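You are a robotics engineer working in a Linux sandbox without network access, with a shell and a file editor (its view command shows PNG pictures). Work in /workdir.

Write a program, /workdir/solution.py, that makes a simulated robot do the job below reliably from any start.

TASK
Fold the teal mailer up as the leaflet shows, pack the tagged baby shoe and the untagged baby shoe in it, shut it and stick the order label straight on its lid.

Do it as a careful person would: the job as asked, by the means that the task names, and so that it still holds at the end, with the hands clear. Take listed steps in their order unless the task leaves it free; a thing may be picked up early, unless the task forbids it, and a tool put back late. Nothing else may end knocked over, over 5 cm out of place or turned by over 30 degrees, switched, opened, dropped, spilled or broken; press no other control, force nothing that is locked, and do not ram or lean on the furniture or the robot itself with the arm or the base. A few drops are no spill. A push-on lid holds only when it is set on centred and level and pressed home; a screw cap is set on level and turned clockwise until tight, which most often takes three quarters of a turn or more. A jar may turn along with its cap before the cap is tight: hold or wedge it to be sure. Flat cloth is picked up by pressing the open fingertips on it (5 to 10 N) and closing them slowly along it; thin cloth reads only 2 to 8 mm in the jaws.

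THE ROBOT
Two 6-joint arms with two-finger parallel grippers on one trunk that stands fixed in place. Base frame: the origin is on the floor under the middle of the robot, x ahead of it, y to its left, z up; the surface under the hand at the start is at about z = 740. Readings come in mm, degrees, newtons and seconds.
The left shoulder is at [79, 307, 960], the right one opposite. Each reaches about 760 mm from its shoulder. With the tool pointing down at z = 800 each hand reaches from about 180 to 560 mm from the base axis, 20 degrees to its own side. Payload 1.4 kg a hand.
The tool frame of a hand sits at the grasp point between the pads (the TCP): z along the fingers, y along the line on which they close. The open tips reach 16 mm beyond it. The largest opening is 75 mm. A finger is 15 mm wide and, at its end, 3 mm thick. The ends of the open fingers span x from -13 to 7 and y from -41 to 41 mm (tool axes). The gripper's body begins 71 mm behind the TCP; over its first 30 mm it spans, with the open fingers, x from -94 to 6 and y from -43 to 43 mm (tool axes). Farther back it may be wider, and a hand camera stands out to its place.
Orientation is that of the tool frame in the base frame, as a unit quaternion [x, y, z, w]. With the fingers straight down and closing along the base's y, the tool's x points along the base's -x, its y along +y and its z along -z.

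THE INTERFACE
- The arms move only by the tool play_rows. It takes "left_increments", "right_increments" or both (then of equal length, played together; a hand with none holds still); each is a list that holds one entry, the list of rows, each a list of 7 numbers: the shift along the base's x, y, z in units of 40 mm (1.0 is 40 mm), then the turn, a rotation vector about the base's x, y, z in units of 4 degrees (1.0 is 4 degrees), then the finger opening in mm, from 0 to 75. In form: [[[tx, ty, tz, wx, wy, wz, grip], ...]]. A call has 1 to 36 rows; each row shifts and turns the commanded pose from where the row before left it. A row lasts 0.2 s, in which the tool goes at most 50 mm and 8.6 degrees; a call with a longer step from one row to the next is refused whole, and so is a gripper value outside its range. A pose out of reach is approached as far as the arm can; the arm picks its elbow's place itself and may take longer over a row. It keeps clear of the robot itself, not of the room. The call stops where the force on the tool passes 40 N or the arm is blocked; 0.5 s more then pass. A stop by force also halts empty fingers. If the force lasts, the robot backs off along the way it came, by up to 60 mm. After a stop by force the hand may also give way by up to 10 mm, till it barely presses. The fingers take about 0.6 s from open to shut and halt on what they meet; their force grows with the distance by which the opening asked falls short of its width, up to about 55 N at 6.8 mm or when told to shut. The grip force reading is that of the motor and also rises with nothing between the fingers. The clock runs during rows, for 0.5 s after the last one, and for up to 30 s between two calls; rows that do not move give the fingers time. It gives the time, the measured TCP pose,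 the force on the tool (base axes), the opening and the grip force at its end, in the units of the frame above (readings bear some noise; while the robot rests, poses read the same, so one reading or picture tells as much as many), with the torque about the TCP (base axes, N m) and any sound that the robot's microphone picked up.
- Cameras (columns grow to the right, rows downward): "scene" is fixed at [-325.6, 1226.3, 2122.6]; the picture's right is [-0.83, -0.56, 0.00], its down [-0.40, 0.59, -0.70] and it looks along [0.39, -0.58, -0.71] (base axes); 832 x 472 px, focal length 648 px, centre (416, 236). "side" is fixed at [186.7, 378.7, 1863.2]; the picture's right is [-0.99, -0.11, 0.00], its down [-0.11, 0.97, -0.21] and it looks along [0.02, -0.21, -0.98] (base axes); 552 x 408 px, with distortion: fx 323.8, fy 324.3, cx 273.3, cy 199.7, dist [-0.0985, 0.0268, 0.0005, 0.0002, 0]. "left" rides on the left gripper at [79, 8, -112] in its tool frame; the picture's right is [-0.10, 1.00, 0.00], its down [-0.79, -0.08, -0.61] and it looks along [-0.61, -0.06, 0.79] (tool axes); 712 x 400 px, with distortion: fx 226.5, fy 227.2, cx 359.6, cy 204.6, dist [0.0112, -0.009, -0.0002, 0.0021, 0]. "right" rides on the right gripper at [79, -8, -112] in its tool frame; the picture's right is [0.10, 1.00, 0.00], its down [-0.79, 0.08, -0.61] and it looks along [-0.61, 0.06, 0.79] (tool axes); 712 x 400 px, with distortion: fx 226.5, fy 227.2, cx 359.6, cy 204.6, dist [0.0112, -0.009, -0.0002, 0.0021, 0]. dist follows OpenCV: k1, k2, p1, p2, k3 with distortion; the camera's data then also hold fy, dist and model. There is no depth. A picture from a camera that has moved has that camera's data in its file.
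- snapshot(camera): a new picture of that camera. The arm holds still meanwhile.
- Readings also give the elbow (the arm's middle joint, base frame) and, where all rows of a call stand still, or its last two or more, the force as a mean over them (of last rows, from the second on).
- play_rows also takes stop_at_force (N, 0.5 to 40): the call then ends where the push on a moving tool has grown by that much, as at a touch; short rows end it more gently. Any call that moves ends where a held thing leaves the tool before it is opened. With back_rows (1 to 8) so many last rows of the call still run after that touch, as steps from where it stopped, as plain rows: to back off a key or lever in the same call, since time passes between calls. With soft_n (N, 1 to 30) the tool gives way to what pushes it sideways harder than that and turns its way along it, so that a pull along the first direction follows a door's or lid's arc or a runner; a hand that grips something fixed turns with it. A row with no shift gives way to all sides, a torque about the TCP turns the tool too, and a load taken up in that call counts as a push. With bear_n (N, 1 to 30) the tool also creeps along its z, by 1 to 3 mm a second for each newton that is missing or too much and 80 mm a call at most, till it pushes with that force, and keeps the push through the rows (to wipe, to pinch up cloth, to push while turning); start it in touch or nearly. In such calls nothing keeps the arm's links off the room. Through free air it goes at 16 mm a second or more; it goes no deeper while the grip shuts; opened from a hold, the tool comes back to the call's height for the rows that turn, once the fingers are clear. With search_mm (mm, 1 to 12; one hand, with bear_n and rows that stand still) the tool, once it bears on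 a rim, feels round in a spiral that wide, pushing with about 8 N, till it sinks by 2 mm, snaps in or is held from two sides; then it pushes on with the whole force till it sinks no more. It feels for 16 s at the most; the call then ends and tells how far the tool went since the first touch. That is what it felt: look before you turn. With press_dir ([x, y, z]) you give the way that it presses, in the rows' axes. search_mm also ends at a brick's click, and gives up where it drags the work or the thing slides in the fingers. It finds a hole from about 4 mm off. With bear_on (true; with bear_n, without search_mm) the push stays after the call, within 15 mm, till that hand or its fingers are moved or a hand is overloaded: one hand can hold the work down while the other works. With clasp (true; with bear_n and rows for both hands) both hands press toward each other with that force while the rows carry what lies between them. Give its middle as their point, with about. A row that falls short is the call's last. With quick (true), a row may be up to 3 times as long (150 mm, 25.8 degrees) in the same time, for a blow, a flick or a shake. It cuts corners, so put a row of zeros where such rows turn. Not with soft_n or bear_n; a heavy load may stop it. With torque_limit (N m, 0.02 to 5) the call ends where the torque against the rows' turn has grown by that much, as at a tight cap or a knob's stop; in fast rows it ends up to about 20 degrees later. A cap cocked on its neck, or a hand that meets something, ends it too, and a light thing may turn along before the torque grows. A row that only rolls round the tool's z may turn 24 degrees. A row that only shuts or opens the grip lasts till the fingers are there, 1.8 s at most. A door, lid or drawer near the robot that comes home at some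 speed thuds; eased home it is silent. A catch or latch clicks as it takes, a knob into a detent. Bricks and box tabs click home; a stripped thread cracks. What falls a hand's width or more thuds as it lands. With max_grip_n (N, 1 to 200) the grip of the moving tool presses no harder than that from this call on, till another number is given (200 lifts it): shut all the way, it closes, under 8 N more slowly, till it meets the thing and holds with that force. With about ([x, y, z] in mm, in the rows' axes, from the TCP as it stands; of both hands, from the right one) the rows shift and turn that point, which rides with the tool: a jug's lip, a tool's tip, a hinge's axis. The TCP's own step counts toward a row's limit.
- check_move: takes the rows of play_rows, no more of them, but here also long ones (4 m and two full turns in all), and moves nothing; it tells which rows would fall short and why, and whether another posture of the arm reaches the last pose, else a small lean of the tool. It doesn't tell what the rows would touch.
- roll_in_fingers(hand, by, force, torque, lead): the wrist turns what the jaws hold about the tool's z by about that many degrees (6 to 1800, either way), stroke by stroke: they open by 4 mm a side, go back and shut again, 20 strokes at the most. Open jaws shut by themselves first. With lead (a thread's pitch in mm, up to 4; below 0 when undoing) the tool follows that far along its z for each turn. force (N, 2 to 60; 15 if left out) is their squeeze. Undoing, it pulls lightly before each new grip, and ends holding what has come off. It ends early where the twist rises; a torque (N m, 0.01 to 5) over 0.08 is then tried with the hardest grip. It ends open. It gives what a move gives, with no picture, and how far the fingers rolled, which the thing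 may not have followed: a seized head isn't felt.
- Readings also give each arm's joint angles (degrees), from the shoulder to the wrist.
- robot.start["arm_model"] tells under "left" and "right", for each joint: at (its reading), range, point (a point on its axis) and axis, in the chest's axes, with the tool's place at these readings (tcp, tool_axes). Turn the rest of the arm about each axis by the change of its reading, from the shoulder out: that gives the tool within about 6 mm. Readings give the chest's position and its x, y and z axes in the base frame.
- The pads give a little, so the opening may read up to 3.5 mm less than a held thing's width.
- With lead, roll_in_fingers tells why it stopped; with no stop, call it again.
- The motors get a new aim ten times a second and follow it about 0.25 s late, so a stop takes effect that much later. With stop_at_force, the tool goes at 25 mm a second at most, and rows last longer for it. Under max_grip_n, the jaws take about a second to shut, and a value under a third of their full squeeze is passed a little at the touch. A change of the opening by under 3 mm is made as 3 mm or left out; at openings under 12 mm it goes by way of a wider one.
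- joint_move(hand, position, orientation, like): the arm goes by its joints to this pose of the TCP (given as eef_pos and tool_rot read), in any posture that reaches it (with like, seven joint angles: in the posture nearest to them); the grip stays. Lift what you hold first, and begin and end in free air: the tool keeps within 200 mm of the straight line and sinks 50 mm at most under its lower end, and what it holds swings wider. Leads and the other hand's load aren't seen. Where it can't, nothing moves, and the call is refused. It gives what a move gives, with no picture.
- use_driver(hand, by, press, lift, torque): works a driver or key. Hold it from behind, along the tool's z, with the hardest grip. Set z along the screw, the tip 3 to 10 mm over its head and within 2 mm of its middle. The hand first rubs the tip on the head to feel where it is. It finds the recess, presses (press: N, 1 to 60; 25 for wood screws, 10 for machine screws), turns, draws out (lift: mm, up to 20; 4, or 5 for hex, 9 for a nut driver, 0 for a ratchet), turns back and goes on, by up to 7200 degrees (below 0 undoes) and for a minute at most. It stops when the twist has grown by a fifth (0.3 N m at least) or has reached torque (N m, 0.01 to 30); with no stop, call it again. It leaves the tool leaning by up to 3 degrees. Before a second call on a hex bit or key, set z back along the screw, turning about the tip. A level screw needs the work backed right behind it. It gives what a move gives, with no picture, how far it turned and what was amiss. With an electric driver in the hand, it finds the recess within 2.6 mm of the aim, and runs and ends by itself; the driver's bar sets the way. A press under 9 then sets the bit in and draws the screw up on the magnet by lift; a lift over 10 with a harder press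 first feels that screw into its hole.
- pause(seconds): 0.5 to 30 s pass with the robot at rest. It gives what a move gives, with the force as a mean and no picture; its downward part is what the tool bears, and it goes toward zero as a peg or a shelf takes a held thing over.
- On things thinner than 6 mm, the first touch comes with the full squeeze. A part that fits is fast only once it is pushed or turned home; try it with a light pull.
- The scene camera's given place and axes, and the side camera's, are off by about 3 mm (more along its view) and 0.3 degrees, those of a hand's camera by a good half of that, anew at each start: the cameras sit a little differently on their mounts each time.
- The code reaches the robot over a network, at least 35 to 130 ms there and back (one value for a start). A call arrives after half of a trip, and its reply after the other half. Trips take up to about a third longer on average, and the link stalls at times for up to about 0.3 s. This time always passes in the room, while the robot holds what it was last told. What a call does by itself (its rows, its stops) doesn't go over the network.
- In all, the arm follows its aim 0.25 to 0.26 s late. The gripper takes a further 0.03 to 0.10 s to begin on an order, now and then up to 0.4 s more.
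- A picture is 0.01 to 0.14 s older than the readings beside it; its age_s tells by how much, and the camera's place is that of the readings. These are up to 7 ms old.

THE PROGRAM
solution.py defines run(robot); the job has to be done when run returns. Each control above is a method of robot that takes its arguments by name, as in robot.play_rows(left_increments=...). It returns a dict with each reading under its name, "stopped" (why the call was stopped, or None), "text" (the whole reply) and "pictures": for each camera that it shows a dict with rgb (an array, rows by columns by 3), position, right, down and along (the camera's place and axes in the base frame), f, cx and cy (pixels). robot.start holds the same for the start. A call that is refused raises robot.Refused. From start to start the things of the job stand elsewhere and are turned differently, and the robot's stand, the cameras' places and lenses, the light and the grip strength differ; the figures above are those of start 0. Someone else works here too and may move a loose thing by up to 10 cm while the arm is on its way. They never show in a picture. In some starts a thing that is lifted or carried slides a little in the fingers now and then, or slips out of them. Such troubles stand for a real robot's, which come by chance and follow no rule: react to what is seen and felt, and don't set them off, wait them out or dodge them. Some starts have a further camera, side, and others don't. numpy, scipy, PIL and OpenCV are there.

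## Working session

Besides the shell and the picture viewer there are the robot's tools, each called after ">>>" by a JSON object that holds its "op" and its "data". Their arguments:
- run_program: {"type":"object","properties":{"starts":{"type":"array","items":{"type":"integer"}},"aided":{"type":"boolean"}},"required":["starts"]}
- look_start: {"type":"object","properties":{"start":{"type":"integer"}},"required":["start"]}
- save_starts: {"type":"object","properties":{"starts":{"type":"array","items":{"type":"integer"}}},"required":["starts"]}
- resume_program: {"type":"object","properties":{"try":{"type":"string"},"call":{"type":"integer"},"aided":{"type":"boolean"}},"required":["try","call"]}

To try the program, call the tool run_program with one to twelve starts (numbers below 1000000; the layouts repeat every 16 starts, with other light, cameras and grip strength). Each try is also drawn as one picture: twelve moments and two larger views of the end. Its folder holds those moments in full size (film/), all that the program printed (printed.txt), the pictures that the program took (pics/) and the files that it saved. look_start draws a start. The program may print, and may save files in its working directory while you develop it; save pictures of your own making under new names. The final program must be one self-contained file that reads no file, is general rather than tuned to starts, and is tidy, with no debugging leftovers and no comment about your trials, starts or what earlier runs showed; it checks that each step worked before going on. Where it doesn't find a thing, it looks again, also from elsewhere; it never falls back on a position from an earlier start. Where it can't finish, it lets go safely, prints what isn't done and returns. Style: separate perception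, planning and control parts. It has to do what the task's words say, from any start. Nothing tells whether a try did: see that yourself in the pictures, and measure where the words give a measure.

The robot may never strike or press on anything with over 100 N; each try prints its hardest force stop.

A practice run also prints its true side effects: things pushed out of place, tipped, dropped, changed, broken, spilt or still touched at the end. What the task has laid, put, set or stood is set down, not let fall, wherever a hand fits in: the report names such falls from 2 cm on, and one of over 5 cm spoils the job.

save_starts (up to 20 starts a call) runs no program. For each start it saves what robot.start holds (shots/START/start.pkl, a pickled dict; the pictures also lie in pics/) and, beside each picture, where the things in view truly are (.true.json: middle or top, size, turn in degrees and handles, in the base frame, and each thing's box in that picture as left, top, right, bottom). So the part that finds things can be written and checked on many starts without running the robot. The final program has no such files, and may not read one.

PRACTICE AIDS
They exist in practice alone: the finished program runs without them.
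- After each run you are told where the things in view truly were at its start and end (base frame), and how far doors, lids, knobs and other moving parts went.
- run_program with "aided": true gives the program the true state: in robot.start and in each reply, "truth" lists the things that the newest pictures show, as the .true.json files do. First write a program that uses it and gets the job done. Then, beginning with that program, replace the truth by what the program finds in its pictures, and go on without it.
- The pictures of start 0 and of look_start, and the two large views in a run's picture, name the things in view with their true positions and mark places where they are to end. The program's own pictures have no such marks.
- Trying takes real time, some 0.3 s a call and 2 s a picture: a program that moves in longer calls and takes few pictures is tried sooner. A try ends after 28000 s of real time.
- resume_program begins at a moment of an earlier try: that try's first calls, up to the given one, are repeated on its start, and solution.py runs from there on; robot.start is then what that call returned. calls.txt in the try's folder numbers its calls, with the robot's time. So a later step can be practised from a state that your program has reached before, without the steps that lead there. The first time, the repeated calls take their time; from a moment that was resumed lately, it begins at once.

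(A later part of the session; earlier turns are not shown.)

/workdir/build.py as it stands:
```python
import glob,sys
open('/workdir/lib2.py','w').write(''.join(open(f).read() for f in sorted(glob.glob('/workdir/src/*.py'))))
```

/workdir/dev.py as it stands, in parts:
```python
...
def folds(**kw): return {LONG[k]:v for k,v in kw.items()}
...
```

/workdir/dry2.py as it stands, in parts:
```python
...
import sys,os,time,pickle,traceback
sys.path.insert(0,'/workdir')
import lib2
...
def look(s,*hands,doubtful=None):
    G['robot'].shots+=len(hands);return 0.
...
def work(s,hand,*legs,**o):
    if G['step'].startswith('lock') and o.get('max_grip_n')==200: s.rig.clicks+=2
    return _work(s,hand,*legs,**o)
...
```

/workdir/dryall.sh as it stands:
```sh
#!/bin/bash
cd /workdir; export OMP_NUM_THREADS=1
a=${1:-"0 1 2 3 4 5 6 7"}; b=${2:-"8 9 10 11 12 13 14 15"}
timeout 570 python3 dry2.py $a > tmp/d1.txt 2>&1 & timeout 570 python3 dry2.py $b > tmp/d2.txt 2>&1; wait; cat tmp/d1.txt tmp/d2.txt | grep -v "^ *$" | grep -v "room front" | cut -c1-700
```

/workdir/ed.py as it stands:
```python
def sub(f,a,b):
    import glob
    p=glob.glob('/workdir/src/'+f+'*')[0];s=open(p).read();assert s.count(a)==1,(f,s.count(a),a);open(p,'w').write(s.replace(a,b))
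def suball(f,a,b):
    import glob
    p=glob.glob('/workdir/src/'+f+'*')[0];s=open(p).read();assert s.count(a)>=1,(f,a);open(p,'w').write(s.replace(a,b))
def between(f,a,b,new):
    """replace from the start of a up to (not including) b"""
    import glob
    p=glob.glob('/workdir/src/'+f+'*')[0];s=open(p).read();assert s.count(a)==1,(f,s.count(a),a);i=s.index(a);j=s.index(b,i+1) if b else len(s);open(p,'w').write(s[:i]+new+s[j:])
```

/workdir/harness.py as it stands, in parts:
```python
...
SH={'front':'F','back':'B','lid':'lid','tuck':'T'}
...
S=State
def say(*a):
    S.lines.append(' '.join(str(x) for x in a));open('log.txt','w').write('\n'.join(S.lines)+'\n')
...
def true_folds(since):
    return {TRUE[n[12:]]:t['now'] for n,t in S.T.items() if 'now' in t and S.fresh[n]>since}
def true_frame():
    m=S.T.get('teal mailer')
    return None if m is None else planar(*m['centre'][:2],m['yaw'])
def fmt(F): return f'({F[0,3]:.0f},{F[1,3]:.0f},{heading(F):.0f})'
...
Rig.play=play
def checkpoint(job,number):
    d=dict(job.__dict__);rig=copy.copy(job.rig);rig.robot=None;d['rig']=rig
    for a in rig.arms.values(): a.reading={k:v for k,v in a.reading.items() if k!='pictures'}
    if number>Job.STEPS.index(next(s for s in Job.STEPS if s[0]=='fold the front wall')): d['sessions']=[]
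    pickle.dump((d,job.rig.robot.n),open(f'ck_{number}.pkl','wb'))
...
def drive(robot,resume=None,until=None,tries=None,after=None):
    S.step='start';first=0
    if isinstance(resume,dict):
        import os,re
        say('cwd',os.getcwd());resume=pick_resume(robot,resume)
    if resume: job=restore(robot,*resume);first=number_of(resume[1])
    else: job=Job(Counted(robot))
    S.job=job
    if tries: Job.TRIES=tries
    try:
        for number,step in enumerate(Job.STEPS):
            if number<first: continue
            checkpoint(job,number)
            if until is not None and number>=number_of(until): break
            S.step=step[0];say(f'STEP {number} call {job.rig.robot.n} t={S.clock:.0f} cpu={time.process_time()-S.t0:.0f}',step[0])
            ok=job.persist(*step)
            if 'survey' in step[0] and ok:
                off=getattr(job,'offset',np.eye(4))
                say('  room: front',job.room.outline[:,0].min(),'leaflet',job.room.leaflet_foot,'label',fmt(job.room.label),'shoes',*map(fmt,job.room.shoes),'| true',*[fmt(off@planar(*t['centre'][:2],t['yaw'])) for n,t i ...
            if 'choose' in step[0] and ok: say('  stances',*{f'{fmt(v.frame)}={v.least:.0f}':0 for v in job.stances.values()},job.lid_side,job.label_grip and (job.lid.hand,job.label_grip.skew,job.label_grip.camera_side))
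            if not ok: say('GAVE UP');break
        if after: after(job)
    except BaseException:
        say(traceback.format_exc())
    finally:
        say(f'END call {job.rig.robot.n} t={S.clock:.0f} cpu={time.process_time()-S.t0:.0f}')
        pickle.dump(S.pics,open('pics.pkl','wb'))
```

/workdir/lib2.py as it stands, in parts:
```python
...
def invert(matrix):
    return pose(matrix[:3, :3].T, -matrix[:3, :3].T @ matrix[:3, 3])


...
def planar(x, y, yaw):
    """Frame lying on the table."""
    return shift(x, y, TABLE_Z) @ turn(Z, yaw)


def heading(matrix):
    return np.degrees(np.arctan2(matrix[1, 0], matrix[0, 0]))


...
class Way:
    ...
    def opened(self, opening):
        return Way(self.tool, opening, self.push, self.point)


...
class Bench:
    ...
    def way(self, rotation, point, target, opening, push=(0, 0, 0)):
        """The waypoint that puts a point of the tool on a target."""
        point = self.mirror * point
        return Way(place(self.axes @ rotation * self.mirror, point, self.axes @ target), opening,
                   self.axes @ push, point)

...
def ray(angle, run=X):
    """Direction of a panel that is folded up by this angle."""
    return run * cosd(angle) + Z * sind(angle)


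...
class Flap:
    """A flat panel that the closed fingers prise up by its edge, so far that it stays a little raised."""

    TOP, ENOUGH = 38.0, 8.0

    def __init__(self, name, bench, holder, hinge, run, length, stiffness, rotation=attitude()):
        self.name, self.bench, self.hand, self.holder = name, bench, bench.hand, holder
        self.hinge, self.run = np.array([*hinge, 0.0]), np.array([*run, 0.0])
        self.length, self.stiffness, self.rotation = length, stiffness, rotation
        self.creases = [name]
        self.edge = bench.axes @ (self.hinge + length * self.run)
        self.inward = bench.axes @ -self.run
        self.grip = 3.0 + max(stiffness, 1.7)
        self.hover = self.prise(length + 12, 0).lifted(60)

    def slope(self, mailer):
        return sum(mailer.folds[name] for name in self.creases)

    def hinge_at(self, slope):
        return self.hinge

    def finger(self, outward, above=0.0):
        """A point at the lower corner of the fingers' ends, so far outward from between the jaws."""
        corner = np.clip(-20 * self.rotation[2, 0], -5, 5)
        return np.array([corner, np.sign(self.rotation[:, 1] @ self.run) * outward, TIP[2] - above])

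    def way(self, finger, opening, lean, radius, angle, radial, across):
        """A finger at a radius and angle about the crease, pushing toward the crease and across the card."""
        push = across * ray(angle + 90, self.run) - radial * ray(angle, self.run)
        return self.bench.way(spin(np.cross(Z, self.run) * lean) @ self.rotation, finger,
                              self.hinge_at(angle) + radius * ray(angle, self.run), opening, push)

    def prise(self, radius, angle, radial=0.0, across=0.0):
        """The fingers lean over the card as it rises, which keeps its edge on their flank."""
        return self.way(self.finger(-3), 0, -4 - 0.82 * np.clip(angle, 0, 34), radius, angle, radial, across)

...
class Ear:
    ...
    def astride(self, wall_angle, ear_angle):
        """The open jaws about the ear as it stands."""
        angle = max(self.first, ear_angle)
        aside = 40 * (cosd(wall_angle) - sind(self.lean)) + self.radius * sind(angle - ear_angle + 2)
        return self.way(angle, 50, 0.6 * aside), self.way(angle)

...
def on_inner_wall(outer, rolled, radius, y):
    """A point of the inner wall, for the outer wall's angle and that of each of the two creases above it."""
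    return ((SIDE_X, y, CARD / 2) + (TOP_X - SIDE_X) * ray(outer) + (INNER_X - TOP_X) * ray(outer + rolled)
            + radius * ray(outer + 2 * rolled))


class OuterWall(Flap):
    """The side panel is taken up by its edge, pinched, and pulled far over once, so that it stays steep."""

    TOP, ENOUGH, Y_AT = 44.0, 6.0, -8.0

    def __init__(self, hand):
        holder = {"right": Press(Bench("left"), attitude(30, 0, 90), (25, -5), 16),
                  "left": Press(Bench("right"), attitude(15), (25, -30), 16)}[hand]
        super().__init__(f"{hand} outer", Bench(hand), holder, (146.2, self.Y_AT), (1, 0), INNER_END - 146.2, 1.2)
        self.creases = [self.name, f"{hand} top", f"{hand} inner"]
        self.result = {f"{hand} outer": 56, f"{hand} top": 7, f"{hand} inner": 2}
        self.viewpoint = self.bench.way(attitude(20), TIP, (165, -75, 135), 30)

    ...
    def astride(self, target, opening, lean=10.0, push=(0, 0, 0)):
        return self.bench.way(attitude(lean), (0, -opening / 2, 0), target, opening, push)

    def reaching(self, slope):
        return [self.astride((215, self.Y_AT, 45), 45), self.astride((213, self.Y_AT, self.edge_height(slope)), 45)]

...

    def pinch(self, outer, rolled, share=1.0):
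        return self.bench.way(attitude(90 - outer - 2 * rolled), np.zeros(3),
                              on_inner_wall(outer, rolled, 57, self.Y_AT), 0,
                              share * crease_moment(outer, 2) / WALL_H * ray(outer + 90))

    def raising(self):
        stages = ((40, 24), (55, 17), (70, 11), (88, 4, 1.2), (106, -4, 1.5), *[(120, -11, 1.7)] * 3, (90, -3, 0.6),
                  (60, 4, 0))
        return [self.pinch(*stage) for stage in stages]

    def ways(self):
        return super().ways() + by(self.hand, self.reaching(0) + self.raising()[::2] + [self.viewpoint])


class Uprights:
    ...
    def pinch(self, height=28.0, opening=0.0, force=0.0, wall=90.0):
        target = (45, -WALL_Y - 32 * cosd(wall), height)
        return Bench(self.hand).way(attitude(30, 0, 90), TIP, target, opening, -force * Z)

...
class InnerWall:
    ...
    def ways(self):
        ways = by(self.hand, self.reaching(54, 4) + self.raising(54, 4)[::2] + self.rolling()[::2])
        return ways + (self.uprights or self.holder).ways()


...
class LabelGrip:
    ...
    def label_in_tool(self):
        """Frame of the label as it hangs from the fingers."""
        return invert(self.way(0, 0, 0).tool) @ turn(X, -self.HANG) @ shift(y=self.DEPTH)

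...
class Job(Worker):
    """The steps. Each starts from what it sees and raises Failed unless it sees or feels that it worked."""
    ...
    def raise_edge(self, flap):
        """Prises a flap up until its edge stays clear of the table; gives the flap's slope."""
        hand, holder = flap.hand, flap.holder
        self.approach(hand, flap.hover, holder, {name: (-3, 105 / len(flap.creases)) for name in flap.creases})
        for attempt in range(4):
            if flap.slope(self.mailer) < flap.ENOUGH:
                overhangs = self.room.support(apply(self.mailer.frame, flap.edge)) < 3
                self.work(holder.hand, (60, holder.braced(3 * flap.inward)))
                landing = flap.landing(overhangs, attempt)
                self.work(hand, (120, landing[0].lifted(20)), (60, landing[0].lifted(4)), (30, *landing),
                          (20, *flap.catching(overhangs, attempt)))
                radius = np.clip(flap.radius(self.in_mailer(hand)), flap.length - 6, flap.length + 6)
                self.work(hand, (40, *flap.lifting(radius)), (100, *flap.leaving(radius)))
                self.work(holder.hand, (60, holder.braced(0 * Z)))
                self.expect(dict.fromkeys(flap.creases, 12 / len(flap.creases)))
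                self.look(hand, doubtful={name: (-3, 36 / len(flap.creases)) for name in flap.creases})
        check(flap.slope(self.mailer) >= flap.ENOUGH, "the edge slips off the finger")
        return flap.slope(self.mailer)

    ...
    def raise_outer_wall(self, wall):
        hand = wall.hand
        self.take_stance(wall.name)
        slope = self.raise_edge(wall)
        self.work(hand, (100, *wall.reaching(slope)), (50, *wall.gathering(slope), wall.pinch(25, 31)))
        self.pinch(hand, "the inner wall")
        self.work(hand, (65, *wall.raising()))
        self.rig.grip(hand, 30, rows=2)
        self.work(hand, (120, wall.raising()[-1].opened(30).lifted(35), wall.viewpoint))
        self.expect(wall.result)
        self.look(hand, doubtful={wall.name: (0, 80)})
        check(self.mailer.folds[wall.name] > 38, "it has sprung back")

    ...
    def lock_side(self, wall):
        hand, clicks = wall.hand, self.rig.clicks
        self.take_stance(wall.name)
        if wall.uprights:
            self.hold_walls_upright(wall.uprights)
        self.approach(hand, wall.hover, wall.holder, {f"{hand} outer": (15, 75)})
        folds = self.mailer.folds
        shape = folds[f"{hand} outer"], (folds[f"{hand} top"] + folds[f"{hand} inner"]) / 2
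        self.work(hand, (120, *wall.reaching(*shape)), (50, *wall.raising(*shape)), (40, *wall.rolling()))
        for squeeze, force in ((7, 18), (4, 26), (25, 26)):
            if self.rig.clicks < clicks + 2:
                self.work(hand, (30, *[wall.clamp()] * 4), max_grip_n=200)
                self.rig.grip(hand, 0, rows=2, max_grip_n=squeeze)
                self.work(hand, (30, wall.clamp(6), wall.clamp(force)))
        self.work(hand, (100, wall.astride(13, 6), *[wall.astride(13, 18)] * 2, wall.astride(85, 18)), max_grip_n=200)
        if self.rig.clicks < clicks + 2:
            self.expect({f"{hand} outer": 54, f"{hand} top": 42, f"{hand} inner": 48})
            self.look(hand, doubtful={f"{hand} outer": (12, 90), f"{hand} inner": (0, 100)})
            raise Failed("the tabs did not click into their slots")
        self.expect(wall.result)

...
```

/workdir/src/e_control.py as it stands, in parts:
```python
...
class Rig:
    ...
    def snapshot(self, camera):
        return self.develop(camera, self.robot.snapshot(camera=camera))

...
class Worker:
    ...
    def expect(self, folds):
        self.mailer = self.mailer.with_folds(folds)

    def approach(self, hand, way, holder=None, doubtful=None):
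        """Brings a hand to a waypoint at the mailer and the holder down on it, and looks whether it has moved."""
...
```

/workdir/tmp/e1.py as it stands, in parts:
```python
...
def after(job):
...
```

```bash
cd /workdir && cat > tmp/fix4.py <<'E'
import sys;sys.path.insert(0,'/workdir')
from ed import *
sub('d_rec','''        self.creases = [name]
''','''        self.doubtful = {name: (-3, 105)}
''')
sub('d_rec','''        return sum(mailer.folds[name] for name in self.creases)
''','''        return mailer.folds[self.name]
''')
sub('d_rec','''        self.creases = [self.name, f"{hand} top", f"{hand} inner"]
''','''        self.doubtful = {self.name: (-3, 75), f"{hand} inner": (-6, 45)}
''')
sub('d_rec','''    def hinge_at(self, slope):
        """The outer''','''    def slope(self, mailer):
        return np.dot(side_shape(mailer, self.hand), (1, 2))

    def hinge_at(self, slope):
        """The outer''')
sub('d_rec','''class OuterWall(Flap):''','''def side_shape(mailer, hand):
    """The outer wall's angle and the mean of the two creases above it."""
    return mailer.folds[f"{hand} outer"], (mailer.folds[f"{hand} top"] + mailer.folds[f"{hand} inner"]) / 2


class OuterWall(Flap):''')
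between('d_rec','''    def reaching(self, slope):
        return [self.astride((215''','''    def pinch(self, outer, rolled, share''','''    def rim(self, outer, rolled):
        """The inner wall's edge, or as near to it as the pads get."""
        return np.maximum(on_inner_wall(outer, rolled, 57, self.Y_AT), (-np.inf, -np.inf, 18))

    def reaching(self, *shape):
        return [self.astride(self.rim(*shape) + offset, 45) for offset in ((13, 0, 30), (11, 0, 0))]

    def gathering(self, outer, rolled):
        """One finger pushes the edge up and the jaws shut on it."""
        stages = ((2, 12, 45, 10, 0.2), (6, 20, 45, 10, 0.4), (14, 27, 32, 6, 0.6), (25, 31, 16, 3, 0.6))
        ways = [self.astride(self.rim(outer, rolled), 45, 10, -X)]
        for low, more, opening, lean, force in stages:
            slope, low = low + 2 * more, max(low, outer)
            if slope > outer + 2 * rolled:
                ways.append(self.astride(self.rim(low, (slope - low) / 2), opening, lean,
                                         force * ray(slope + 90) - ray(slope) * lean / 10))
        return ways + [self.pinch(max(outer, 25), (87 - max(outer, 25)) / 2)]

''')
sub('d_rec','''    def raising(self):
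        stages = ((40, 24)''','''    def raising(self, outer):
        stages = ((40, 24)''')
sub('d_rec','''        return [self.pinch(*stage) for stage in stages]
''','''        return [self.pinch(*stage) for stage in stages if stage[0] > min(outer, 59)]
''')
sub('d_rec','self.reaching(0) + self.raising()[::2] + [self.viewpoint])','self.reaching(0, 0) + self.raising(0)[::2] + [self.viewpoint])')
sub('f_job','{name: (-3, 105 / len(flap.creases)) for name in flap.creases})','flap.doubtful)')
sub('f_job','''                self.expect(dict.fromkeys(flap.creases, 12 / len(flap.creases)))
''','''                self.expect({flap.name: 12 / len(flap.doubtful)**2})
''')
sub('f_job','doubtful={name: (-3, 36 / len(flap.creases)) for name in flap.creases})','doubtful=flap.doubtful)')
sub('f_job','''        slope = self.raise_edge(wall)
        self.work(hand, (100, *wall.reaching(slope)), (50, *wall.gathering(slope), wall.pinch(25, 31)))
        self.pinch(hand, "the inner wall")
        self.work(hand, (65, *wall.raising()))
''','''        self.raise_edge(wall)
        shape = side_shape(self.mailer, hand)
        self.work(hand, (100, *wall.reaching(*shape)), (50, *wall.gathering(*shape)))
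        self.pinch(hand, "the inner wall")
        raising = wall.raising(shape[0])
        self.work(hand, (65, *raising))
''')
sub('f_job','wall.raising()[-1].opened(30)','raising[-1].opened(30)')
sub('f_job','''        folds = self.mailer.folds
        shape = folds[f"{hand} outer"], (folds[f"{hand} top"] + folds[f"{hand} inner"]) / 2
''','''        shape = side_shape(self.mailer, hand)
''')
sub('f_job','self.look(hand, doubtful={f"{hand} outer": (12, 90), f"{hand} inner": (0, 100)})','self.approach(hand, wall.hover, doubtful={f"{hand} outer": (12, 90), f"{hand} inner": (0, 100)})')
sub('f_job','''                self.expect({flap.name: 12 / len(flap.doubtful)**2})
''','''                self.expect(flap.prised)
''')
sub('d_rec','''        self.doubtful = {name: (-3, 105)}
''','''        self.doubtful, self.prised = {name: (-3, 105)}, {name: 14}
''')
sub('d_rec','''        self.doubtful = {self.name: (-3, 75), f"{hand} inner": (-6, 45)}
''','''        self.doubtful = {self.name: (-3, 75), f"{hand} inner": (-6, 45)}
        self.prised = {self.name: 3, f"{hand} top": 4, f"{hand} inner": 4}
''')
E
python3 tmp/fix4.py && python3 build.py && sed -n 70,140p dry2.py && ./dryall.sh
```

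```text
        s.rest(OTHER[hand])
        ways=calibration_ways(s.rig.models[hand],s.rig.develop(hand,s.rig.robot.start),s.mailer.frame,s.obstacles(),heights,count,s.rig[hand].aim)
        if len(ways)<count: print('   few calib ways',hand,len(ways))
        for way in ways: s.travel(hand,way);s.rig.snapshot(hand)
def survey(s):
    for hand in HANDS[::-1]:
        for way in (outward_way(hand),rest_way(hand)): s.travel(hand,way)
    T=truth(G['n']);pics=[s.rig.develop(c,s.rig.robot.start) for c in ('scene','side') if c in s.rig.robot.start['pictures']]
    outline,foot=find_table(pics);foot=outline[:,0].min()+492;t=T['order label']
    lab=shift(*t['centre'])@turn(Z,t['yaw'])
    s.room=Room(outline,foot,lab,[planar(*t['centre'][:2],t['yaw']) for n,t in T.items() if 'shoe' in n])
    print('   room front',outline[:,0].min(),'foot',foot,'label',fmt(lab),'shoes',*map(fmt,s.room.shoes))
_work=Worker.work
def work(s,hand,*legs,**o):
    if G['step'].startswith('lock') and o.get('max_grip_n')==200: s.rig.clicks+=2
    return _work(s,hand,*legs,**o)
Worker.work=work
_slide=Job.slide
def slide(s,route): k=plan_stroke(route,s.room,s.rig.models);_slide(s,route);G['moves'].append('slide'+fmt(s.mailer.frame)+str([tuple(map(int,v[:2])) for v in k.spots.values()]).replace(' ',''))
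Job.slide=slide
_carry=Job.carry
def carry(s,route): _carry(s,route);G['moves'].append('carry'+fmt(s.mailer.frame))
Job.carry=carry
_put=Job.put_shoe
def put(s,grip,spot,*a): _put(s,grip,spot,*a);G['moves'].append(f'shoe-{grip.hand[0]}{grip.awkwardness:.0f}'+fmt(spot))
Job.put_shoe=put
SUB={'find_mailer':find_mailer,'calibrate':calibrate,'survey_room':survey}
for n in map(int,sys.argv[1:]):
    F=Fake(n);job=Job(F);F.rig=job.rig;W={};G.update(n=n,job=job,robot=F,moves=[]);t0=time.process_time();slow=[];seen=set()
    print('LAYOUT',n)
    for name,f,*args in Job.STEPS:
        if os.environ.get('UNTIL','$') in name: break
        G['step']=name;t=time.process_time()
        try: SUB.get(f.__name__,f)(job,*args)
        except Failed as e:
            print('   FAILED',name,e,G.get('bad'),[f'{x.name}:{x.lineno}' for x in traceback.extract_tb(e.__traceback__)][1:]);break
        if 'choose' in name: new=[v for v in job.stances.values() if id(v) not in seen and not seen.add(id(v))];G['moves']+=[f'STANCE{fmt(v.frame)}={v.least:.0f}' for v in new]
        if time.process_time()-t>4: slow.append(f'{name}:{time.process_time()-t:.0f}')
    print('  ',*G['moves'],job.lid_side,job.label_grip and (job.lid.hand,job.label_grip.skew,job.label_grip.camera_side))
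    print('   sim',round(F.t),'calls',F.calls,'shots',F.shots,'cpu',round(time.process_time()-t0),slow)
    print('  ','; '.join(f'{l} {k}={v:.0f}' for (l,k),v in W.items()),flush=True)
LAYOUT 0
   STANCE(370,25,-2)=2 shoe-l5(260,500,60) slide(370,25,-2)[(50,268),(115,0)] STANCE(460,-200,-95)=17 STANCE(425,80,-90)=0 STANCE(385,30,-68)=17 carry(432,-42,-37) carry(453,-126,-80) carry(456,-163,-88) carry(458,-181,-95) carry(445,35,-91) carry(425,80,-90) carry(385,30,-68) shoe-l6(406,39,-68) shoe-l0(362,21,-68) STANCE(395,15,-90)=0 carry(395,15,-90) left ('right', 8, 1)
   sim 794 calls 284 shots 110 cpu 21 []
   turn the mailer:carry2377 fixr=3; turn the mailer:carry2378 fixr=3; fold the left front ear:carry2372 fixr=2; fold the left front ear:carry2373 fixr=5; raise the right outer wall:raise_outer_wall2460 hh=-20; raise the left outer wall:raise_outer_wall2460 hh=-8; pack the first shoe:pick_shoe2511 cardr=-9; take the label:pick_label2602 ownr=-24; take the label:pick_label2602 trunkr=-42; take the label:pick_label2611 ownr=-2; take the label:pick_label2611 trunkr=-37; take the label:pick_label2613 trunkr=-33; take the label:pick_label2614 ownr=-9; take the label:pick_label2614 trunkr=-42; stick the label on:stick_label2630 ownr=-9; stick the label on:stick_label2630 trunkr=7
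LAYOUT 1
   STANCE(410,-15,0)=1 slide(399,131,139)[(112,-90),(-102,195)] slide(403,83,93)[(112,-90),(-177,0)] slide(406,34,46)[(177,0),(-112,-90)] slide(410,-15,0)[(102,195),(115,0)] STANCE(380,0,-90)=0 carry(380,0,-90) shoe-l2(403,-0,-90) shoe-l2(355,0,-90) STANCE(390,0,-90)=0 left ('left', -8, 1)
   sim 745 calls 249 shots 107 cpu 19 ['lay the blank ready:5']
   raise the right outer wall:raise_outer_wall2460 hh=-9; raise the left outer wall:raise_outer_wall2460 hh=-17; pack the first shoe:pick_shoe2511 cardr=-10
LAYOUT 2
   STANCE(380,0,0)=0 shoe-l0(460,420,0) shoe-l0(300,500,60) slide(347,3,-44)[(-50,268),(177,0)] slide(380,0,-0)[(50,268),(112,-90)] STANCE(375,30,-88)=0 carry(375,30,-88) shoe-l2(398,31,-88) shoe-l0(350,29,-88) STANCE(390,0,-90)=0 carry(390,0,-90) left ('left', -8, 1)
   sim 754 calls 259 shots 103 cpu 18 []
   raise the right outer wall:raise_outer_wall2460 hh=-8; raise the left outer wall:raise_outer_wall2460 hh=-19; pack the first shoe:pick_shoe2511 cardr=-10
LAYOUT 3
   STANCE(410,-20,0)=0 shoe-l0(500,380,0) shoe-l8(540,460,0) slide(420,-31,-44)[(-102,195),(177,0)] slide(410,-20,0)[(50,268),(112,-90)] STANCE(405,5,-93)=3 carry(405,5,-93) shoe-l10(428,4,-93) shoe-l2(380,6,-93) STANCE(475,15,-71)=9 carry(475,15,-71) left ('left', 0, -1)
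   sim 757 calls 266 shots 103 cpu 18 []
   raise the right outer wall:raise_outer_wall2460 hh=-4; raise the left outer wall:raise_outer_wall2460 hh=-19; pack the first shoe:pick_shoe2511 cardr=-10
LAYOUT 4
   STANCE(375,0,0)=0 slide(375,0,-0)[(50,268),(112,-90)] STANCE(380,0,-90)=0 carry(380,0,-90) shoe-l2(403,0,-90) shoe-l0(355,-0,-90) STANCE(385,-5,-78)=4 carry(385,-5,-78) left ('left', 32, -1)
   sim 694 calls 233 shots 97 cpu 14 []
   raise the right outer wall:raise_outer_wall2460 hh=-9; raise the left outer wall:raise_outer_wall2460 hh=-17; pack the first shoe:pick_shoe2511 cardr=-10
LAYOUT 5
   STANCE(360,155,-180)=0 slide(409,156,-158)[(-115,0),(102,195)] slide(360,155,-180)[(-112,-90),(-102,195)] STANCE(380,0,-90)=0 carry(377,26,-105) carry(380,0,-90) shoe-l2(403,0,-90) shoe-l2(355,-0,-90) STANCE(395,0,-90)=0 carry(395,0,-90) right ('left', 0, 1)
   sim 734 calls 256 shots 103 cpu 17 []
   raise the right outer wall:raise_outer_wall2460 hh=-9; raise the left outer wall:raise_outer_wall2460 hh=-17; pack the first shoe:pick_shoe2511 cardr=-10
LAYOUT 6
   STANCE(380,35,-180)=0 shoe-l0(420,300,0) slide(380,35,-180)[(-112,-90),(-102,195)] STANCE(380,0,-90)=0 carry(380,0,-90) shoe-l2(403,-0,-90) shoe-l3(355,0,-90) STANCE(395,0,-90)=0 carry(395,0,-90) right ('left', 0, 1)
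   sim 728 calls 253 shots 98 cpu 16 []
   raise the right outer wall:raise_outer_wall2460 hh=-9; raise the left outer wall:raise_outer_wall2460 hh=-17; pack the first shoe:pick_shoe2511 cardr=-10
LAYOUT 7
   STANCE(380,65,-180)=0 shoe-l0(420,380,0) slide(374,119,-170)[(-115,0),(50,268)] slide(380,65,-180)[(-115,0),(50,268)] STANCE(380,0,-90)=0 carry(380,0,-90) shoe-l2(403,-0,-90) shoe-l0(355,0,-90) STANCE(395,0,-90)=0 carry(395,0,-90) right ('left', 0, 1)
   sim 734 calls 250 shots 102 cpu 17 []
   raise the right outer wall:raise_outer_wall2460 hh=-9; raise the left outer wall:raise_outer_wall2460 hh=-17; pack the first shoe:pick_shoe2511 cardr=-10
LAYOUT 8
   STANCE(420,-20,3)=0 shoe-l16(500,460,0) shoe-l0(540,380,0) slide(451,6,-28)[(-102,195),(112,-90)] slide(420,-20,3)[(50,268),(112,-90)] STANCE(420,-15,-90)=5 STANCE(425,45,-90)=0 STANCE(420,15,-90)=12 carry(420,-15,-90) carry(425,45,-90) carry(420,15,-90) shoe-l10(443,15,-90) shoe-l0(395,15,-90) STANCE(420,25,-88)=5 left ('left', 0, 1)
   sim 780 calls 278 shots 105 cpu 19 []
   raise the right outer wall:raise_outer_wall2460 hh=-5; raise the left outer wall:raise_outer_wall2460 hh=-15; pack the first shoe:pick_shoe2511 cardr=-9
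LAYOUT 9
   STANCE(385,0,0)=0 slide(301,100,-74)[(-112,90),(102,195)] slide(343,50,-37)[(-102,195),(115,0)] slide(385,0,0)[(50,268),(115,0)] STANCE(420,20,-90)=8 STANCE(330,80,-85)=2 STANCE(380,90,-90)=0 STANCE(395,10,-75)=7 carry(420,20,-90) carry(330,80,-85) carry(380,90,-90) carry(395,10,-75) shoe-l2(417,16,-75) shoe-l0(371,3,-75) STANCE(375,-40,-90)=193 carry(375,-40,-90) left ('right', 32, -1)
   sim 788 calls 273 shots 113 cpu 22 []
   fold the right front ear:fold_ear2443 fixr=4; raise the right outer wall:raise_outer_wall2460 hh=-17; raise the left outer wall:raise_outer_wall2460 hh=-0; pack the first shoe:pick_shoe2511 cardr=-9; take the label:pick_label2602 trunkr=-4; take the label:pick_label2611 trunkr=-6; take the label:pick_label2613 trunkr=-6; take the label:pick_label2614 trunkr=1; stick the label on:stick_label2630 ownr=6; stick the label on:stick_label2633 trunkr=-11; stick the label on:stick_label2633 fixr=-11; stick the label on:stick_label2638 trunkr=-12; stick the label on:stick_label2638 fixr=-12
LAYOUT 10
   STANCE(370,50,3)=8 shoe-l0(380,500,0) shoe-l0(260,580,0) slide(317,116,-42)[(-50,268),(112,90)] slide(370,50,3)[(50,268),(115,0)] STANCE(340,70,-83)=7 STANCE(380,175,-90)=0 STANCE(370,60,-109)=17 carry(319,98,-49) carry(340,70,-83) carry(380,175,-90) carry(370,60,-109) shoe-l2(392,53,-109) shoe-l0(346,68,-109) STANCE(395,45,-88)=0 carry(395,45,-88) left ('left', 0, 1)
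   sim 791 calls 277 shots 109 cpu 22 []
   raise the right outer wall:raise_outer_wall2460 hh=3; raise the left outer wall:raise_outer_wall2460 hh=-39; lock the right side:lock_side2490 hh=4; pack the first shoe:pick_shoe2511 cardr=-10
LAYOUT 11
   STANCE(435,-20,7)=1 shoe-l2(540,420,0) shoe-l0(380,420,0) slide(429,-12,-25)[(-50,268),(112,-90)] slide(435,-20,7)[(50,268),(112,-90)] STANCE(380,0,-90)=0 carry(380,0,-90) shoe-l2(403,0,-90) shoe-l0(355,-0,-90) STANCE(400,-10,-75)=6 carry(400,-10,-75) left ('left', 16, -1)
   sim 745 calls 257 shots 103 cpu 17 []
   raise the right outer wall:raise_outer_wall2460 hh=-9; raise the left outer wall:raise_outer_wall2460 hh=-17; pack the first shoe:pick_shoe2511 cardr=-10
LAYOUT 12
   STANCE(370,10,0)=0 shoe-l16(380,580,60) slide(425,223,-80)[(-112,90),(177,0)] slide(398,116,-40)[(-102,195),(112,-90)] slide(370,10,-0)[(50,268),(177,0)] STANCE(360,15,-92)=7 carry(360,15,-92) shoe-l2(383,14,-92) shoe-l3(335,16,-92) STANCE(395,0,-90)=0 carry(395,0,-90) left ('left', 0, 1)
   sim 762 calls 259 shots 106 cpu 19 ['lay the blank ready:4']
   raise the right outer wall:raise_outer_wall2460 hh=-8; raise the left outer wall:raise_outer_wall2460 hh=-22; pack the first shoe:pick_shoe2511 cardr=-10
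LAYOUT 13
   STANCE(340,55,-5)=13 shoe-l2(540,460,0) slide(297,269,-177)[(-112,-90),(-112,90)] shoe-l0(420,540,0) slide(303,224,-134)[(-177,0),(-50,268)] slide(309,173,-91)[(-112,90),(102,195)] slide(317,143,-48)[(-50,268),(112,90)] slide(340,55,-5)[(50,268),(115,0)] STANCE(380,145,-80)=3 STANCE(315,110,-88)=12 STANCE(380,190,-90)=0 STANCE(295,130,-90)=25 STANCE(370,140,-90)=0 STANCE(370,140,-90)=0 carry(380,145,-80) carry(315,110,-88) carry(380,190,-90) carry(338,160,-90) carry(295,130,-90) carry(370,140,-90) shoe-l2(393,140,-90) shoe-l0(345,140,-90) STANCE(395,45,-92)=0 carry(395,45,-92) left ('left', 24, 1)
   sim 876 calls 304 shots 127 cpu 32 ['lay the blank ready:8', 'choose places for the box:5']
   raise the right outer wall:carry2374 trunkl=5; raise the right outer wall:carry2377 trunkl=5; raise the right outer wall:carry2378 trunkl=5; raise the right outer wall:raise_outer_wall2460 hh=3; raise the left outer wall:carry2372 trunkl=5; raise the left outer wall:carry2373 trunkl=5; raise the left outer wall:raise_outer_wall2460 hh=-28; pack the first shoe:pick_shoe2511 cardr=-9
LAYOUT 14
   STANCE(400,15,-180)=0 shoe-l5(580,300,60) slide(334,32,-106)[(-112,90),(50,268)] slide(351,28,-143)[(-115,0),(102,195)] slide(400,15,-180)[(-115,0),(50,268)] STANCE(385,-15,-93)=1 carry(385,-15,-93) shoe-l6(408,-16,-93) shoe-l0(360,-14,-93) STANCE(380,0,-90)=0 right ('left', -24, 1)
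   sim 743 calls 251 shots 104 cpu 19 ['lay the blank ready:5']
   raise the right outer wall:raise_outer_wall2460 hh=-7; raise the left outer wall:raise_outer_wall2460 hh=-18; pack the first shoe:pick_shoe2511 cardr=-10; stick the label on:stick_label2638 hh=2; press the label and the lid down:smooth_label2643 hh=2
LAYOUT 15
   STANCE(405,45,-180)=0 slide(392,-0,-140)[(-115,0),(102,195)] slide(405,45,-180)[(-177,0),(-50,268)] STANCE(380,0,-90)=0 shoe-l0(500,380,60) carry(380,0,-90) shoe-l2(403,-0,-90) shoe-l0(355,0,-90) STANCE(475,15,-71)=9 carry(475,15,-71) right ('left', 0, -1)
   sim 751 calls 259 shots 102 cpu 18 []
   raise the right outer wall:raise_outer_wall2460 hh=-9; raise the left outer wall:raise_outer_wall2460 hh=-17; pack the first shoe:pick_shoe2511 cardr=-10
```

```bash
cd /workdir && cat > tmp/fix5.py <<'E'
import sys;sys.path.insert(0,'/workdir')
from ed import *
between('d_rec','        stages = ((40, 24), (55, 17)','        return [self.pinch(*stage) for stage in stages if','''        stages = ((40, 23), (55, 15), (70, 7), (88, -3, 1.2), (104, -12, 1.5), *[(118, -19, 1.8)] * 3, (90, -8, 0.6),
                  (60, 1, 0))
''')
sub('d_rec','f"{hand} outer": 56, f"{hand} top": 7, f"{hand} inner": 2}','f"{hand} outer": 56, f"{hand} top": 3, f"{hand} inner": -2}')
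sub('d_rec','self.reaching(54, 4) + self.raising(54, 4)','self.reaching(54, 0) + self.raising(54, 0)')
sub('d_rec','TOP, ENOUGH = 38.0, 8.0','TOP, MOST_LEAN, ENOUGH = 38.0, 32.0, 8.0')
sub('d_rec','TOP, ENOUGH, Y_AT = 44.0, 6.0, -8.0','TOP, MOST_LEAN, ENOUGH, Y_AT = 42.0, 26.0, 6.0, -8.0')
sub('d_rec','-4 - 0.82 * np.clip(angle, 0, 34), radius','-np.clip(4 + 0.82 * angle, 4, self.MOST_LEAN), radius')
sub('d_rec','''        return self.way(self.finger(-3), 0, -np.clip(4 + 0.82 * angle, 4, self.MOST_LEAN), radius, angle, radial, across)''','''        lean = np.clip(4 + 0.82 * angle, 4, self.MOST_LEAN)
        return self.way(self.finger(-3), 0, -lean, radius, angle, radial, across)''')
E
python3 tmp/fix5.py && python3 build.py && ./dryall.sh "8 9 3" "10 13 14" | grep -v "^   sim"
```

```text
LAYOUT 8
   STANCE(420,-20,3)=0 shoe-l16(500,460,0) shoe-l0(540,380,0) slide(451,6,-28)[(-102,195),(112,-90)] slide(420,-20,3)[(50,268),(112,-90)] STANCE(420,-15,-90)=5 STANCE(425,45,-90)=0 STANCE(425,20,-90)=0 carry(420,-15,-90) carry(425,45,-90) shoe-l10(448,45,-90) shoe-l0(400,45,-90) STANCE(420,25,-88)=5 left ('left', 0, 1)
   pack the first shoe:pick_shoe2512 cardr=-9
LAYOUT 9
   STANCE(385,0,0)=0 slide(301,100,-74)[(-112,90),(102,195)] slide(343,50,-37)[(-102,195),(115,0)] slide(385,0,0)[(50,268),(115,0)] STANCE(420,20,-90)=8 STANCE(330,80,-85)=2 STANCE(380,90,-90)=0 STANCE(380,80,-90)=0 carry(420,20,-90) carry(330,80,-85) carry(380,90,-90) shoe-l2(403,90,-90) shoe-l0(355,90,-90) STANCE(375,-40,-90)=193 carry(375,-40,-90) left ('right', 32, -1)
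   fold the right front ear:fold_ear2444 fixr=4; pack the first shoe:pick_shoe2512 cardr=-10; take the label:pick_label2603 trunkr=-4; take the label:pick_label2612 trunkr=-6; take the label:pick_label2614 trunkr=-6; take the label:pick_label2615 trunkr=1; stick the label on:stick_label2631 ownr=6; stick the label on:stick_label2634 trunkr=-11; stick the label on:stick_label2634 fixr=-11; stick the label on:stick_label2639 trunkr=-12; stick the label on:stick_label2639 fixr=-12
LAYOUT 3
   STANCE(410,-20,0)=0 shoe-l0(500,380,0) shoe-l8(540,460,0) slide(420,-31,-44)[(-102,195),(177,0)] slide(410,-20,0)[(50,268),(112,-90)] STANCE(405,5,-93)=3 carry(405,5,-93) shoe-l10(428,4,-93) shoe-l2(380,6,-93) STANCE(475,15,-71)=9 carry(475,15,-71) left ('left', 0, -1)
   pack the first shoe:pick_shoe2512 cardr=-10
LAYOUT 10
   STANCE(370,50,3)=8 shoe-l0(380,500,0) shoe-l0(260,580,0) slide(317,116,-42)[(-50,268),(112,90)] slide(370,50,3)[(50,268),(115,0)] STANCE(340,70,-83)=7 STANCE(380,175,-90)=0 STANCE(340,150,-88)=4 carry(319,98,-49) carry(340,70,-83) carry(380,175,-90) carry(340,150,-88) shoe-l2(363,151,-88) shoe-l0(315,149,-88) STANCE(395,45,-88)=0 carry(395,45,-88) left ('left', 0, 1)
   pack the first shoe:pick_shoe2512 cardr=-10
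LAYOUT 13
   STANCE(340,55,-5)=13 shoe-l2(540,460,0) slide(297,269,-177)[(-112,-90),(-112,90)] shoe-l0(420,540,0) slide(303,224,-134)[(-177,0),(-50,268)] slide(309,173,-91)[(-112,90),(102,195)] slide(317,143,-48)[(-50,268),(112,90)] slide(340,55,-5)[(50,268),(115,0)] STANCE(380,145,-80)=3 STANCE(315,110,-88)=12 STANCE(380,190,-90)=0 STANCE(340,160,-90)=7 carry(380,145,-80) carry(315,110,-88) carry(380,190,-90) carry(340,160,-90) shoe-l2(363,160,-90) shoe-l0(315,160,-90) STANCE(395,45,-92)=0 carry(395,45,-92) left ('left', 24, 1)
   pack the first shoe:pick_shoe2512 cardr=-10
LAYOUT 14
   STANCE(400,15,-180)=0 shoe-l5(580,300,60) slide(334,32,-106)[(-112,90),(50,268)] slide(351,28,-143)[(-115,0),(102,195)] slide(400,15,-180)[(-115,0),(50,268)] STANCE(385,-15,-93)=1 carry(385,-15,-93) shoe-l6(408,-16,-93) shoe-l0(360,-14,-93) STANCE(380,0,-90)=0 right ('left', -24, 1)
   pack the first shoe:pick_shoe2512 cardr=-10; stick the label on:stick_label2639 hh=2; press the label and the lid down:smooth_label2644 hh=2
```

```bash
cd /workdir && python3 - <<'E'
s=open('/workdir/harness.py').read()
s=s.replace("def checkpoint(job,number):",'''_lih=Job.label_in_hand
def lih(s):
    r=_lih(s)
    if r is not None:
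        d=invert(s.label_grip.label_in_tool())@r;say('  label in hand',d[:3,3],f'{heading(d):.1f}','width',s.rig[s.label_grip.hand].width,'true',S.T.get('order label'))
    return r
Job.label_in_hand=lih
_fl=lib2.find_label
def fl(p,g,*a):
    r=_fl(p,g,*a)
    t=S.T.get('order label');off=getattr(S.job,'offset',np.eye(4))
    say('  find_label guess',fmt(g),'->',None if r is None else fmt(r),'true',t and fmt(off@planar(*t['centre'][:2],t['yaw'])));return r
lib2.find_label=fl
def final_truth():
    T=true_frame()
    if T is None: return
    I=invert(T)
    say('TRUE',*[f"{n[:8]}{fmt(I@planar(*t['centre'][:2],t['yaw']))}z{t['centre'][2]-740:.0f}" for n,t in S.T.items() if 'shoe' in n or n=='order label'],' '.join(f'{SH[k]}={v:.0f}' for k,v in true_folds(-1).items()))
def checkpoint(job,number):''',1)
s=s.replace("        if after: after(job)\n","        if after: after(job)\n        job.rig.robot.snapshot(camera='scene');final_truth()\n")
open('/workdir/harness.py','w').write(s)
E
cat > solution.py <<'E'
import sys
sys.path.insert(0,'/workdir')
import harness
def run(robot):
    harness.drive(robot,tries=3)
E
python3 -c "import harness"
```

```text
(no output)
```

>>> {"op": "run_program", "data": {"starts": [16,17,19,21,23,24,25,26,28,29,30,31], "aided": true}}

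```text
start 16: the program ran to its end; ended at 832 s after 407 calls; force stops 0; side effects: none; picture: runs/083_start16/film.png
truly, at the start (base frame, mm): teal mailer middle [402.0, 170.0, 741.0], turned -19.0 degrees; tagged baby shoe middle [294.0, 445.0, 761.0], turned -178.0 degrees; teal mailer inside top [403.0, 174.0, 742.0], turned -19.0 degrees; untagged baby shoe middle [370.0, 556.0, 761.0], turned -126.0 degrees; order label middle [259.0, -203.0, 815.0], turned -98.0 degrees; teal mailer left front ear middle [268.0, 121.0, 741.0], turned to -0.0 degrees (shut 90.0, open 0.0); teal mailer left back ear middle [326.0, 291.0, 741.0], turned to 0.0 degrees (shut 90.0, open 0.0); teal mailer front wall middle [373.0, 84.0, 741.0], turned to 0.0 degrees (shut 90.0, open 0.0); teal mailer left inner wall middle [234.0, 227.0, 741.0], turned to 0.0 degrees (shut 90.0, open 0.0); teal mailer left lid wing middle [367.0, 376.0, 741.0], turned to 0.0 degrees (shut 90.0, open 0.0); teal mailer left wall top middle [264.0, 217.0, 741.0], turned to 0.0 degrees (shut 90.0, open 0.0); teal mailer left outer wall middle [293.0, 207.0, 741.0], turned to 0.0 degrees (shut 90.0, open 0.0); teal mailer back wall middle [432.0, 256.0, 741.0], turned to -0.0 degrees (shut 90.0, open 0.0); teal mailer right front ear middle [478.0, 50.0, 741.0], turned to -0.0 degrees (shut 90.0, open 0.0); teal mailer lid middle [461.0, 341.0, 741.0], turned to 0.0 degrees (shut 90.0, open 0.0); label feeder middle [299.0, -209.0, 777.0], turned -98.0 degrees
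truly, at the end (base frame, mm): teal mailer middle [397.0, 91.0, 741.0], turned -91.0 degrees; tagged baby shoe middle [367.0, 85.0, 763.0], turned 88.0 degrees; teal mailer inside top [401.0, 91.0, 742.0], turned -91.0 degrees; untagged baby shoe middle [419.0, 87.0, 763.0], turned 90.0 degrees; order label middle [259.0, -203.0, 815.0], turned -98.0 degrees; label feeder middle [299.0, -209.0, 777.0], turned -98.0 degrees; teal mailer left wall top middle [398.0, 175.0, 799.0], turned to 87.9 degrees (shut 90.0, open 0.0); teal mailer left front ear middle [364.0, 175.0, 768.0], turned to 89.6 degrees (shut 90.0, open 0.0); teal mailer left outer wall middle [398.0, 177.0, 770.0], turned to 89.6 degrees (shut 90.0, open 0.0); teal mailer left inner wall middle [398.0, 172.0, 771.0], turned to 92.2 degrees (shut 90.0, open 0.0); teal mailer left back ear middle [433.0, 174.0, 769.0], turned to 89.6 degrees (shut 90.0, open 0.0); teal mailer left lid wing middle [507.0, 169.0, 847.0], turned to 84.0 degrees (shut 90.0, open 0.0); teal mailer front wall middle [335.0, 92.0, 770.0], turned to 90.1 degrees (shut 90.0, open 0.0); teal mailer back wall middle [459.0, 90.0, 770.0], turned to 89.4 degrees (shut 90.0, open 0.0); teal mailer lid middle [514.0, 89.0, 827.0], turned to -62.5 degrees (shut 90.0, open 0.0); teal mailer tuck flap middle [557.0, 88.0, 878.0], turned to 87.2 degrees (shut 90.0, open 0.0)
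truly, parts that move: teal mailer left front ear turns from 90 (shut) to 0 (open) degrees: -0 at the start, -2.4 to 127.7 on the way, 89.6 at the end; teal mailer left back ear turns from 90 (shut) to 0 (open) degrees: 0 at the start, -6.1 to 127.6 on the way, 89.6 at the end; teal mailer front wall turns from 90 (shut) to 0 (open) degrees: 0 at the start, 0 to 91.3 on the way, 90.1 at the end; teal mailer left inner wall turns from 90 (shut) to 0 (open) degrees: 0 at the start, 0 to 107.4 on the way, 92.2 at the end; teal mailer left lid wing turns from 90 (shut) to 0 (open) degrees: 0 at the start, 0 to 90.3 on the way, 84 at the end; teal mailer left wall top turns from 90 (shut) to 0 (open) degrees: 0 at the start, -0.6 to 103.2 on the way, 87.9 at the end; teal mailer left outer wall turns from 90 (shut) to 0 (open) degrees: 0 at the start, -4.9 to 90.4 on the way, 89.6 at the end; teal mailer back wall turns from 90 (shut) to 0 (open) degrees: -0 at the start, -0.1 to 89.4 on the way, 89.4 at the end
Trouble trying to shut the lid: the mailer does not look as it should.
Trouble trying to shut the lid: the mailer does not look as it should.
Trouble trying to shut the lid: the mailer does not look as it should.

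start 17: the program ran to its end; ended at 997 s after 466 calls; force stops 0; side effects: none; picture: runs/083_start17/film.png
truly, at the start (base frame, mm): teal mailer middle [389.0, 138.0, 741.0], turned 139.0 degrees; tagged baby shoe middle [480.0, 416.0, 761.0], turned -170.0 degrees; teal mailer inside top [386.0, 135.0, 742.0], turned 139.0 degrees; untagged baby shoe middle [513.0, 502.0, 761.0], turned -10.0 degrees; order label middle [544.0, -260.0, 815.0], turned -63.0 degrees; teal mailer lid middle [270.0, 1.0, 741.0], turned to -0.0 degrees (shut 90.0, open 0.0); teal mailer tuck flap middle [213.0, -65.0, 741.0], turned to -0.0 degrees (shut 90.0, open 0.0); teal mailer back wall middle [329.0, 69.0, 741.0], turned to -0.0 degrees (shut 90.0, open 0.0); teal mailer left lid wing middle [344.0, -66.0, 741.0], turned to 0.0 degrees (shut 90.0, open 0.0); teal mailer right lid wing middle [194.0, 64.0, 741.0], turned to 0.0 degrees (shut 90.0, open 0.0); teal mailer left back ear middle [414.0, -3.0, 741.0], turned to 0.0 degrees (shut 90.0, open 0.0); teal mailer right back ear middle [246.0, 143.0, 741.0], turned to 0.0 degrees (shut 90.0, open 0.0); teal mailer left outer wall middle [476.0, 62.0, 741.0], turned to 0.0 degrees (shut 90.0, open 0.0); teal mailer right outer wall middle [302.0, 213.0, 741.0], turned to 0.0 degrees (shut 90.0, open 0.0); teal mailer left wall top middle [499.0, 42.0, 741.0], turned to 0.0 degrees (shut 90.0, open 0.0); teal mailer right wall top middle [278.0, 233.0, 741.0], turned to 0.0 degrees (shut 90.0, open 0.0)
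truly, at the end (base frame, mm): teal mailer middle [387.0, -19.0, 741.0], turned -28.0 degrees; tagged baby shoe middle [405.0, -4.0, 763.0], turned 152.0 degrees; teal mailer inside top [389.0, -16.0, 742.0], turned -28.0 degrees; untagged baby shoe middle [382.0, -45.0, 763.0], turned -26.0 degrees; order label middle [544.0, -260.0, 815.0], turned -63.0 degrees; teal mailer left lid wing middle [337.0, 55.0, 863.0], turned to 84.8 degrees (shut 90.0, open 0.0); label feeder middle [580.0, -242.0, 777.0], turned -63.0 degrees; teal mailer front wall middle [358.0, -74.0, 770.0], turned to 90.1 degrees (shut 90.0, open 0.0); teal mailer lid middle [417.0, 37.0, 860.0], turned to -2.2 degrees (shut 90.0, open 0.0); teal mailer right front ear middle [445.0, -89.0, 768.0], turned to 89.6 degrees (shut 90.0, open 0.0); teal mailer left back ear middle [329.0, 51.0, 768.0], turned to 89.6 degrees (shut 90.0, open 0.0); teal mailer tuck flap middle [406.0, 15.0, 921.0], turned to 90.3 degrees (shut 90.0, open 0.0); teal mailer left wall top middle [313.0, 20.0, 799.0], turned to 87.6 degrees (shut 90.0, open 0.0); teal mailer right wall top middle [461.0, -59.0, 799.0], turned to 88.5 degrees (shut 90.0, open 0.0); teal mailer left outer wall middle [311.0, 22.0, 770.0], turned to 89.5 degrees (shut 90.0, open 0.0); teal mailer left inner wall middle [316.0, 19.0, 771.0], turned to 91.7 degrees (shut 90.0, open 0.0)
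truly, parts that move: teal mailer lid turns from 90 (shut) to 0 (open) degrees: -0 at the start, -69.2 to 26.6 on the way, -2.2 at the end; teal mailer tuck flap turns from 90 (shut) to 0 (open) degrees: -0 at the start, -0 to 90.5 on the way, 90.3 at the end; teal mailer back wall turns from 90 (shut) to 0 (open) degrees: -0 at the start, -0.1 to 91.3 on the way, 90.9 at the end; teal mailer left lid wing turns from 90 (shut) to 0 (open) degrees: 0 at the start, 0 to 89.6 on the way, 84.8 at the end; teal mailer right lid wing turns from 90 (shut) to 0 (open) degrees: 0 at the start, 0 to 90.9 on the way, 83.7 at the end; teal mailer left back ear turns from 90 (shut) to 0 (open) degrees: 0 at the start, -4.9 to 127.3 on the way, 89.6 at the end; teal mailer right back ear turns from 90 (shut) to 0 (open) degrees: 0 at the start, -4.9 to 127.8 on the way, 89.6 at the end; teal mailer left outer wall turns from 90 (shut) to 0 (open) degrees: 0 at the start, -6.4 to 90.4 on the way, 89.5 at the end
Trouble trying to shut the lid: the lid does not go down.
Trouble trying to shut the lid: the lid does not go down.
Trouble trying to shut the lid: the lid does not go down.

start 19: the program ran to its end; ended at 954 s after 449 calls; force stops 1, the hardest at 40 N; side effects: none; picture: runs/083_start19/film.png
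truly, at the start (base frame, mm): teal mailer middle [431.0, -43.0, 741.0], turned -87.0 degrees; tagged baby shoe middle [430.0, 258.0, 761.0], turned 87.0 degrees; teal mailer inside top [435.0, -43.0, 742.0], turned -87.0 degrees; untagged baby shoe middle [610.0, 205.0, 761.0], turned -59.0 degrees; order label middle [542.0, -427.0, 815.0], turned -55.0 degrees; teal mailer right front ear middle [347.0, -159.0, 741.0], turned to -0.0 degrees (shut 90.0, open 0.0); teal mailer right wall top middle [439.0, -189.0, 741.0], turned to 0.0 degrees (shut 90.0, open 0.0); teal mailer right inner wall middle [440.0, -220.0, 741.0], turned to 0.0 degrees (shut 90.0, open 0.0); teal mailer right outer wall middle [437.0, -158.0, 741.0], turned to 0.0 degrees (shut 90.0, open 0.0); teal mailer front wall middle [340.0, -48.0, 741.0], turned to 0.0 degrees (shut 90.0, open 0.0); teal mailer right back ear middle [526.0, -149.0, 741.0], turned to 0.0 degrees (shut 90.0, open 0.0); teal mailer back wall middle [522.0, -38.0, 741.0], turned to -0.0 degrees (shut 90.0, open 0.0); teal mailer left front ear middle [335.0, 63.0, 741.0], turned to -0.0 degrees (shut 90.0, open 0.0); label feeder middle [575.0, -404.0, 777.0], turned -55.0 degrees; teal mailer right lid wing middle [619.0, -132.0, 741.0], turned to 0.0 degrees (shut 90.0, open 0.0); teal mailer left outer wall middle [425.0, 72.0, 741.0], turned to 0.0 degrees (shut 90.0, open 0.0)
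truly, at the end (base frame, mm): teal mailer middle [406.0, -26.0, 741.0], turned -57.0 degrees; tagged baby shoe middle [419.0, -24.0, 763.0], turned -61.0 degrees; teal mailer inside top [410.0, -24.0, 742.0], turned -57.0 degrees; untagged baby shoe middle [379.0, -40.0, 763.0], turned -55.0 degrees; order label middle [542.0, -427.0, 815.0], turned -55.0 degrees; label feeder middle [575.0, -404.0, 777.0], turned -55.0 degrees; teal mailer right front ear middle [424.0, -115.0, 768.0], turned to 89.6 degrees (shut 90.0, open 0.0); teal mailer right wall top middle [452.0, -96.0, 799.0], turned to 87.4 degrees (shut 90.0, open 0.0); teal mailer left lid wing middle [387.0, 55.0, 857.0], turned to 87.9 degrees (shut 90.0, open 0.0); teal mailer right lid wing middle [472.0, -76.0, 857.0], turned to 87.9 degrees (shut 90.0, open 0.0); teal mailer right outer wall middle [453.0, -98.0, 770.0], turned to 89.6 degrees (shut 90.0, open 0.0); teal mailer front wall middle [355.0, -60.0, 770.0], turned to 90.4 degrees (shut 90.0, open 0.0); teal mailer right inner wall middle [451.0, -94.0, 771.0], turned to 91.9 degrees (shut 90.0, open 0.0); teal mailer tuck flap middle [417.0, -19.0, 914.0], turned to 89.6 degrees (shut 90.0, open 0.0); teal mailer left wall top middle [360.0, 44.0, 799.0], turned to 88.2 degrees (shut 90.0, open 0.0); teal mailer left back ear middle [389.0, 62.0, 768.0], turned to 89.6 degrees (shut 90.0, open 0.0)
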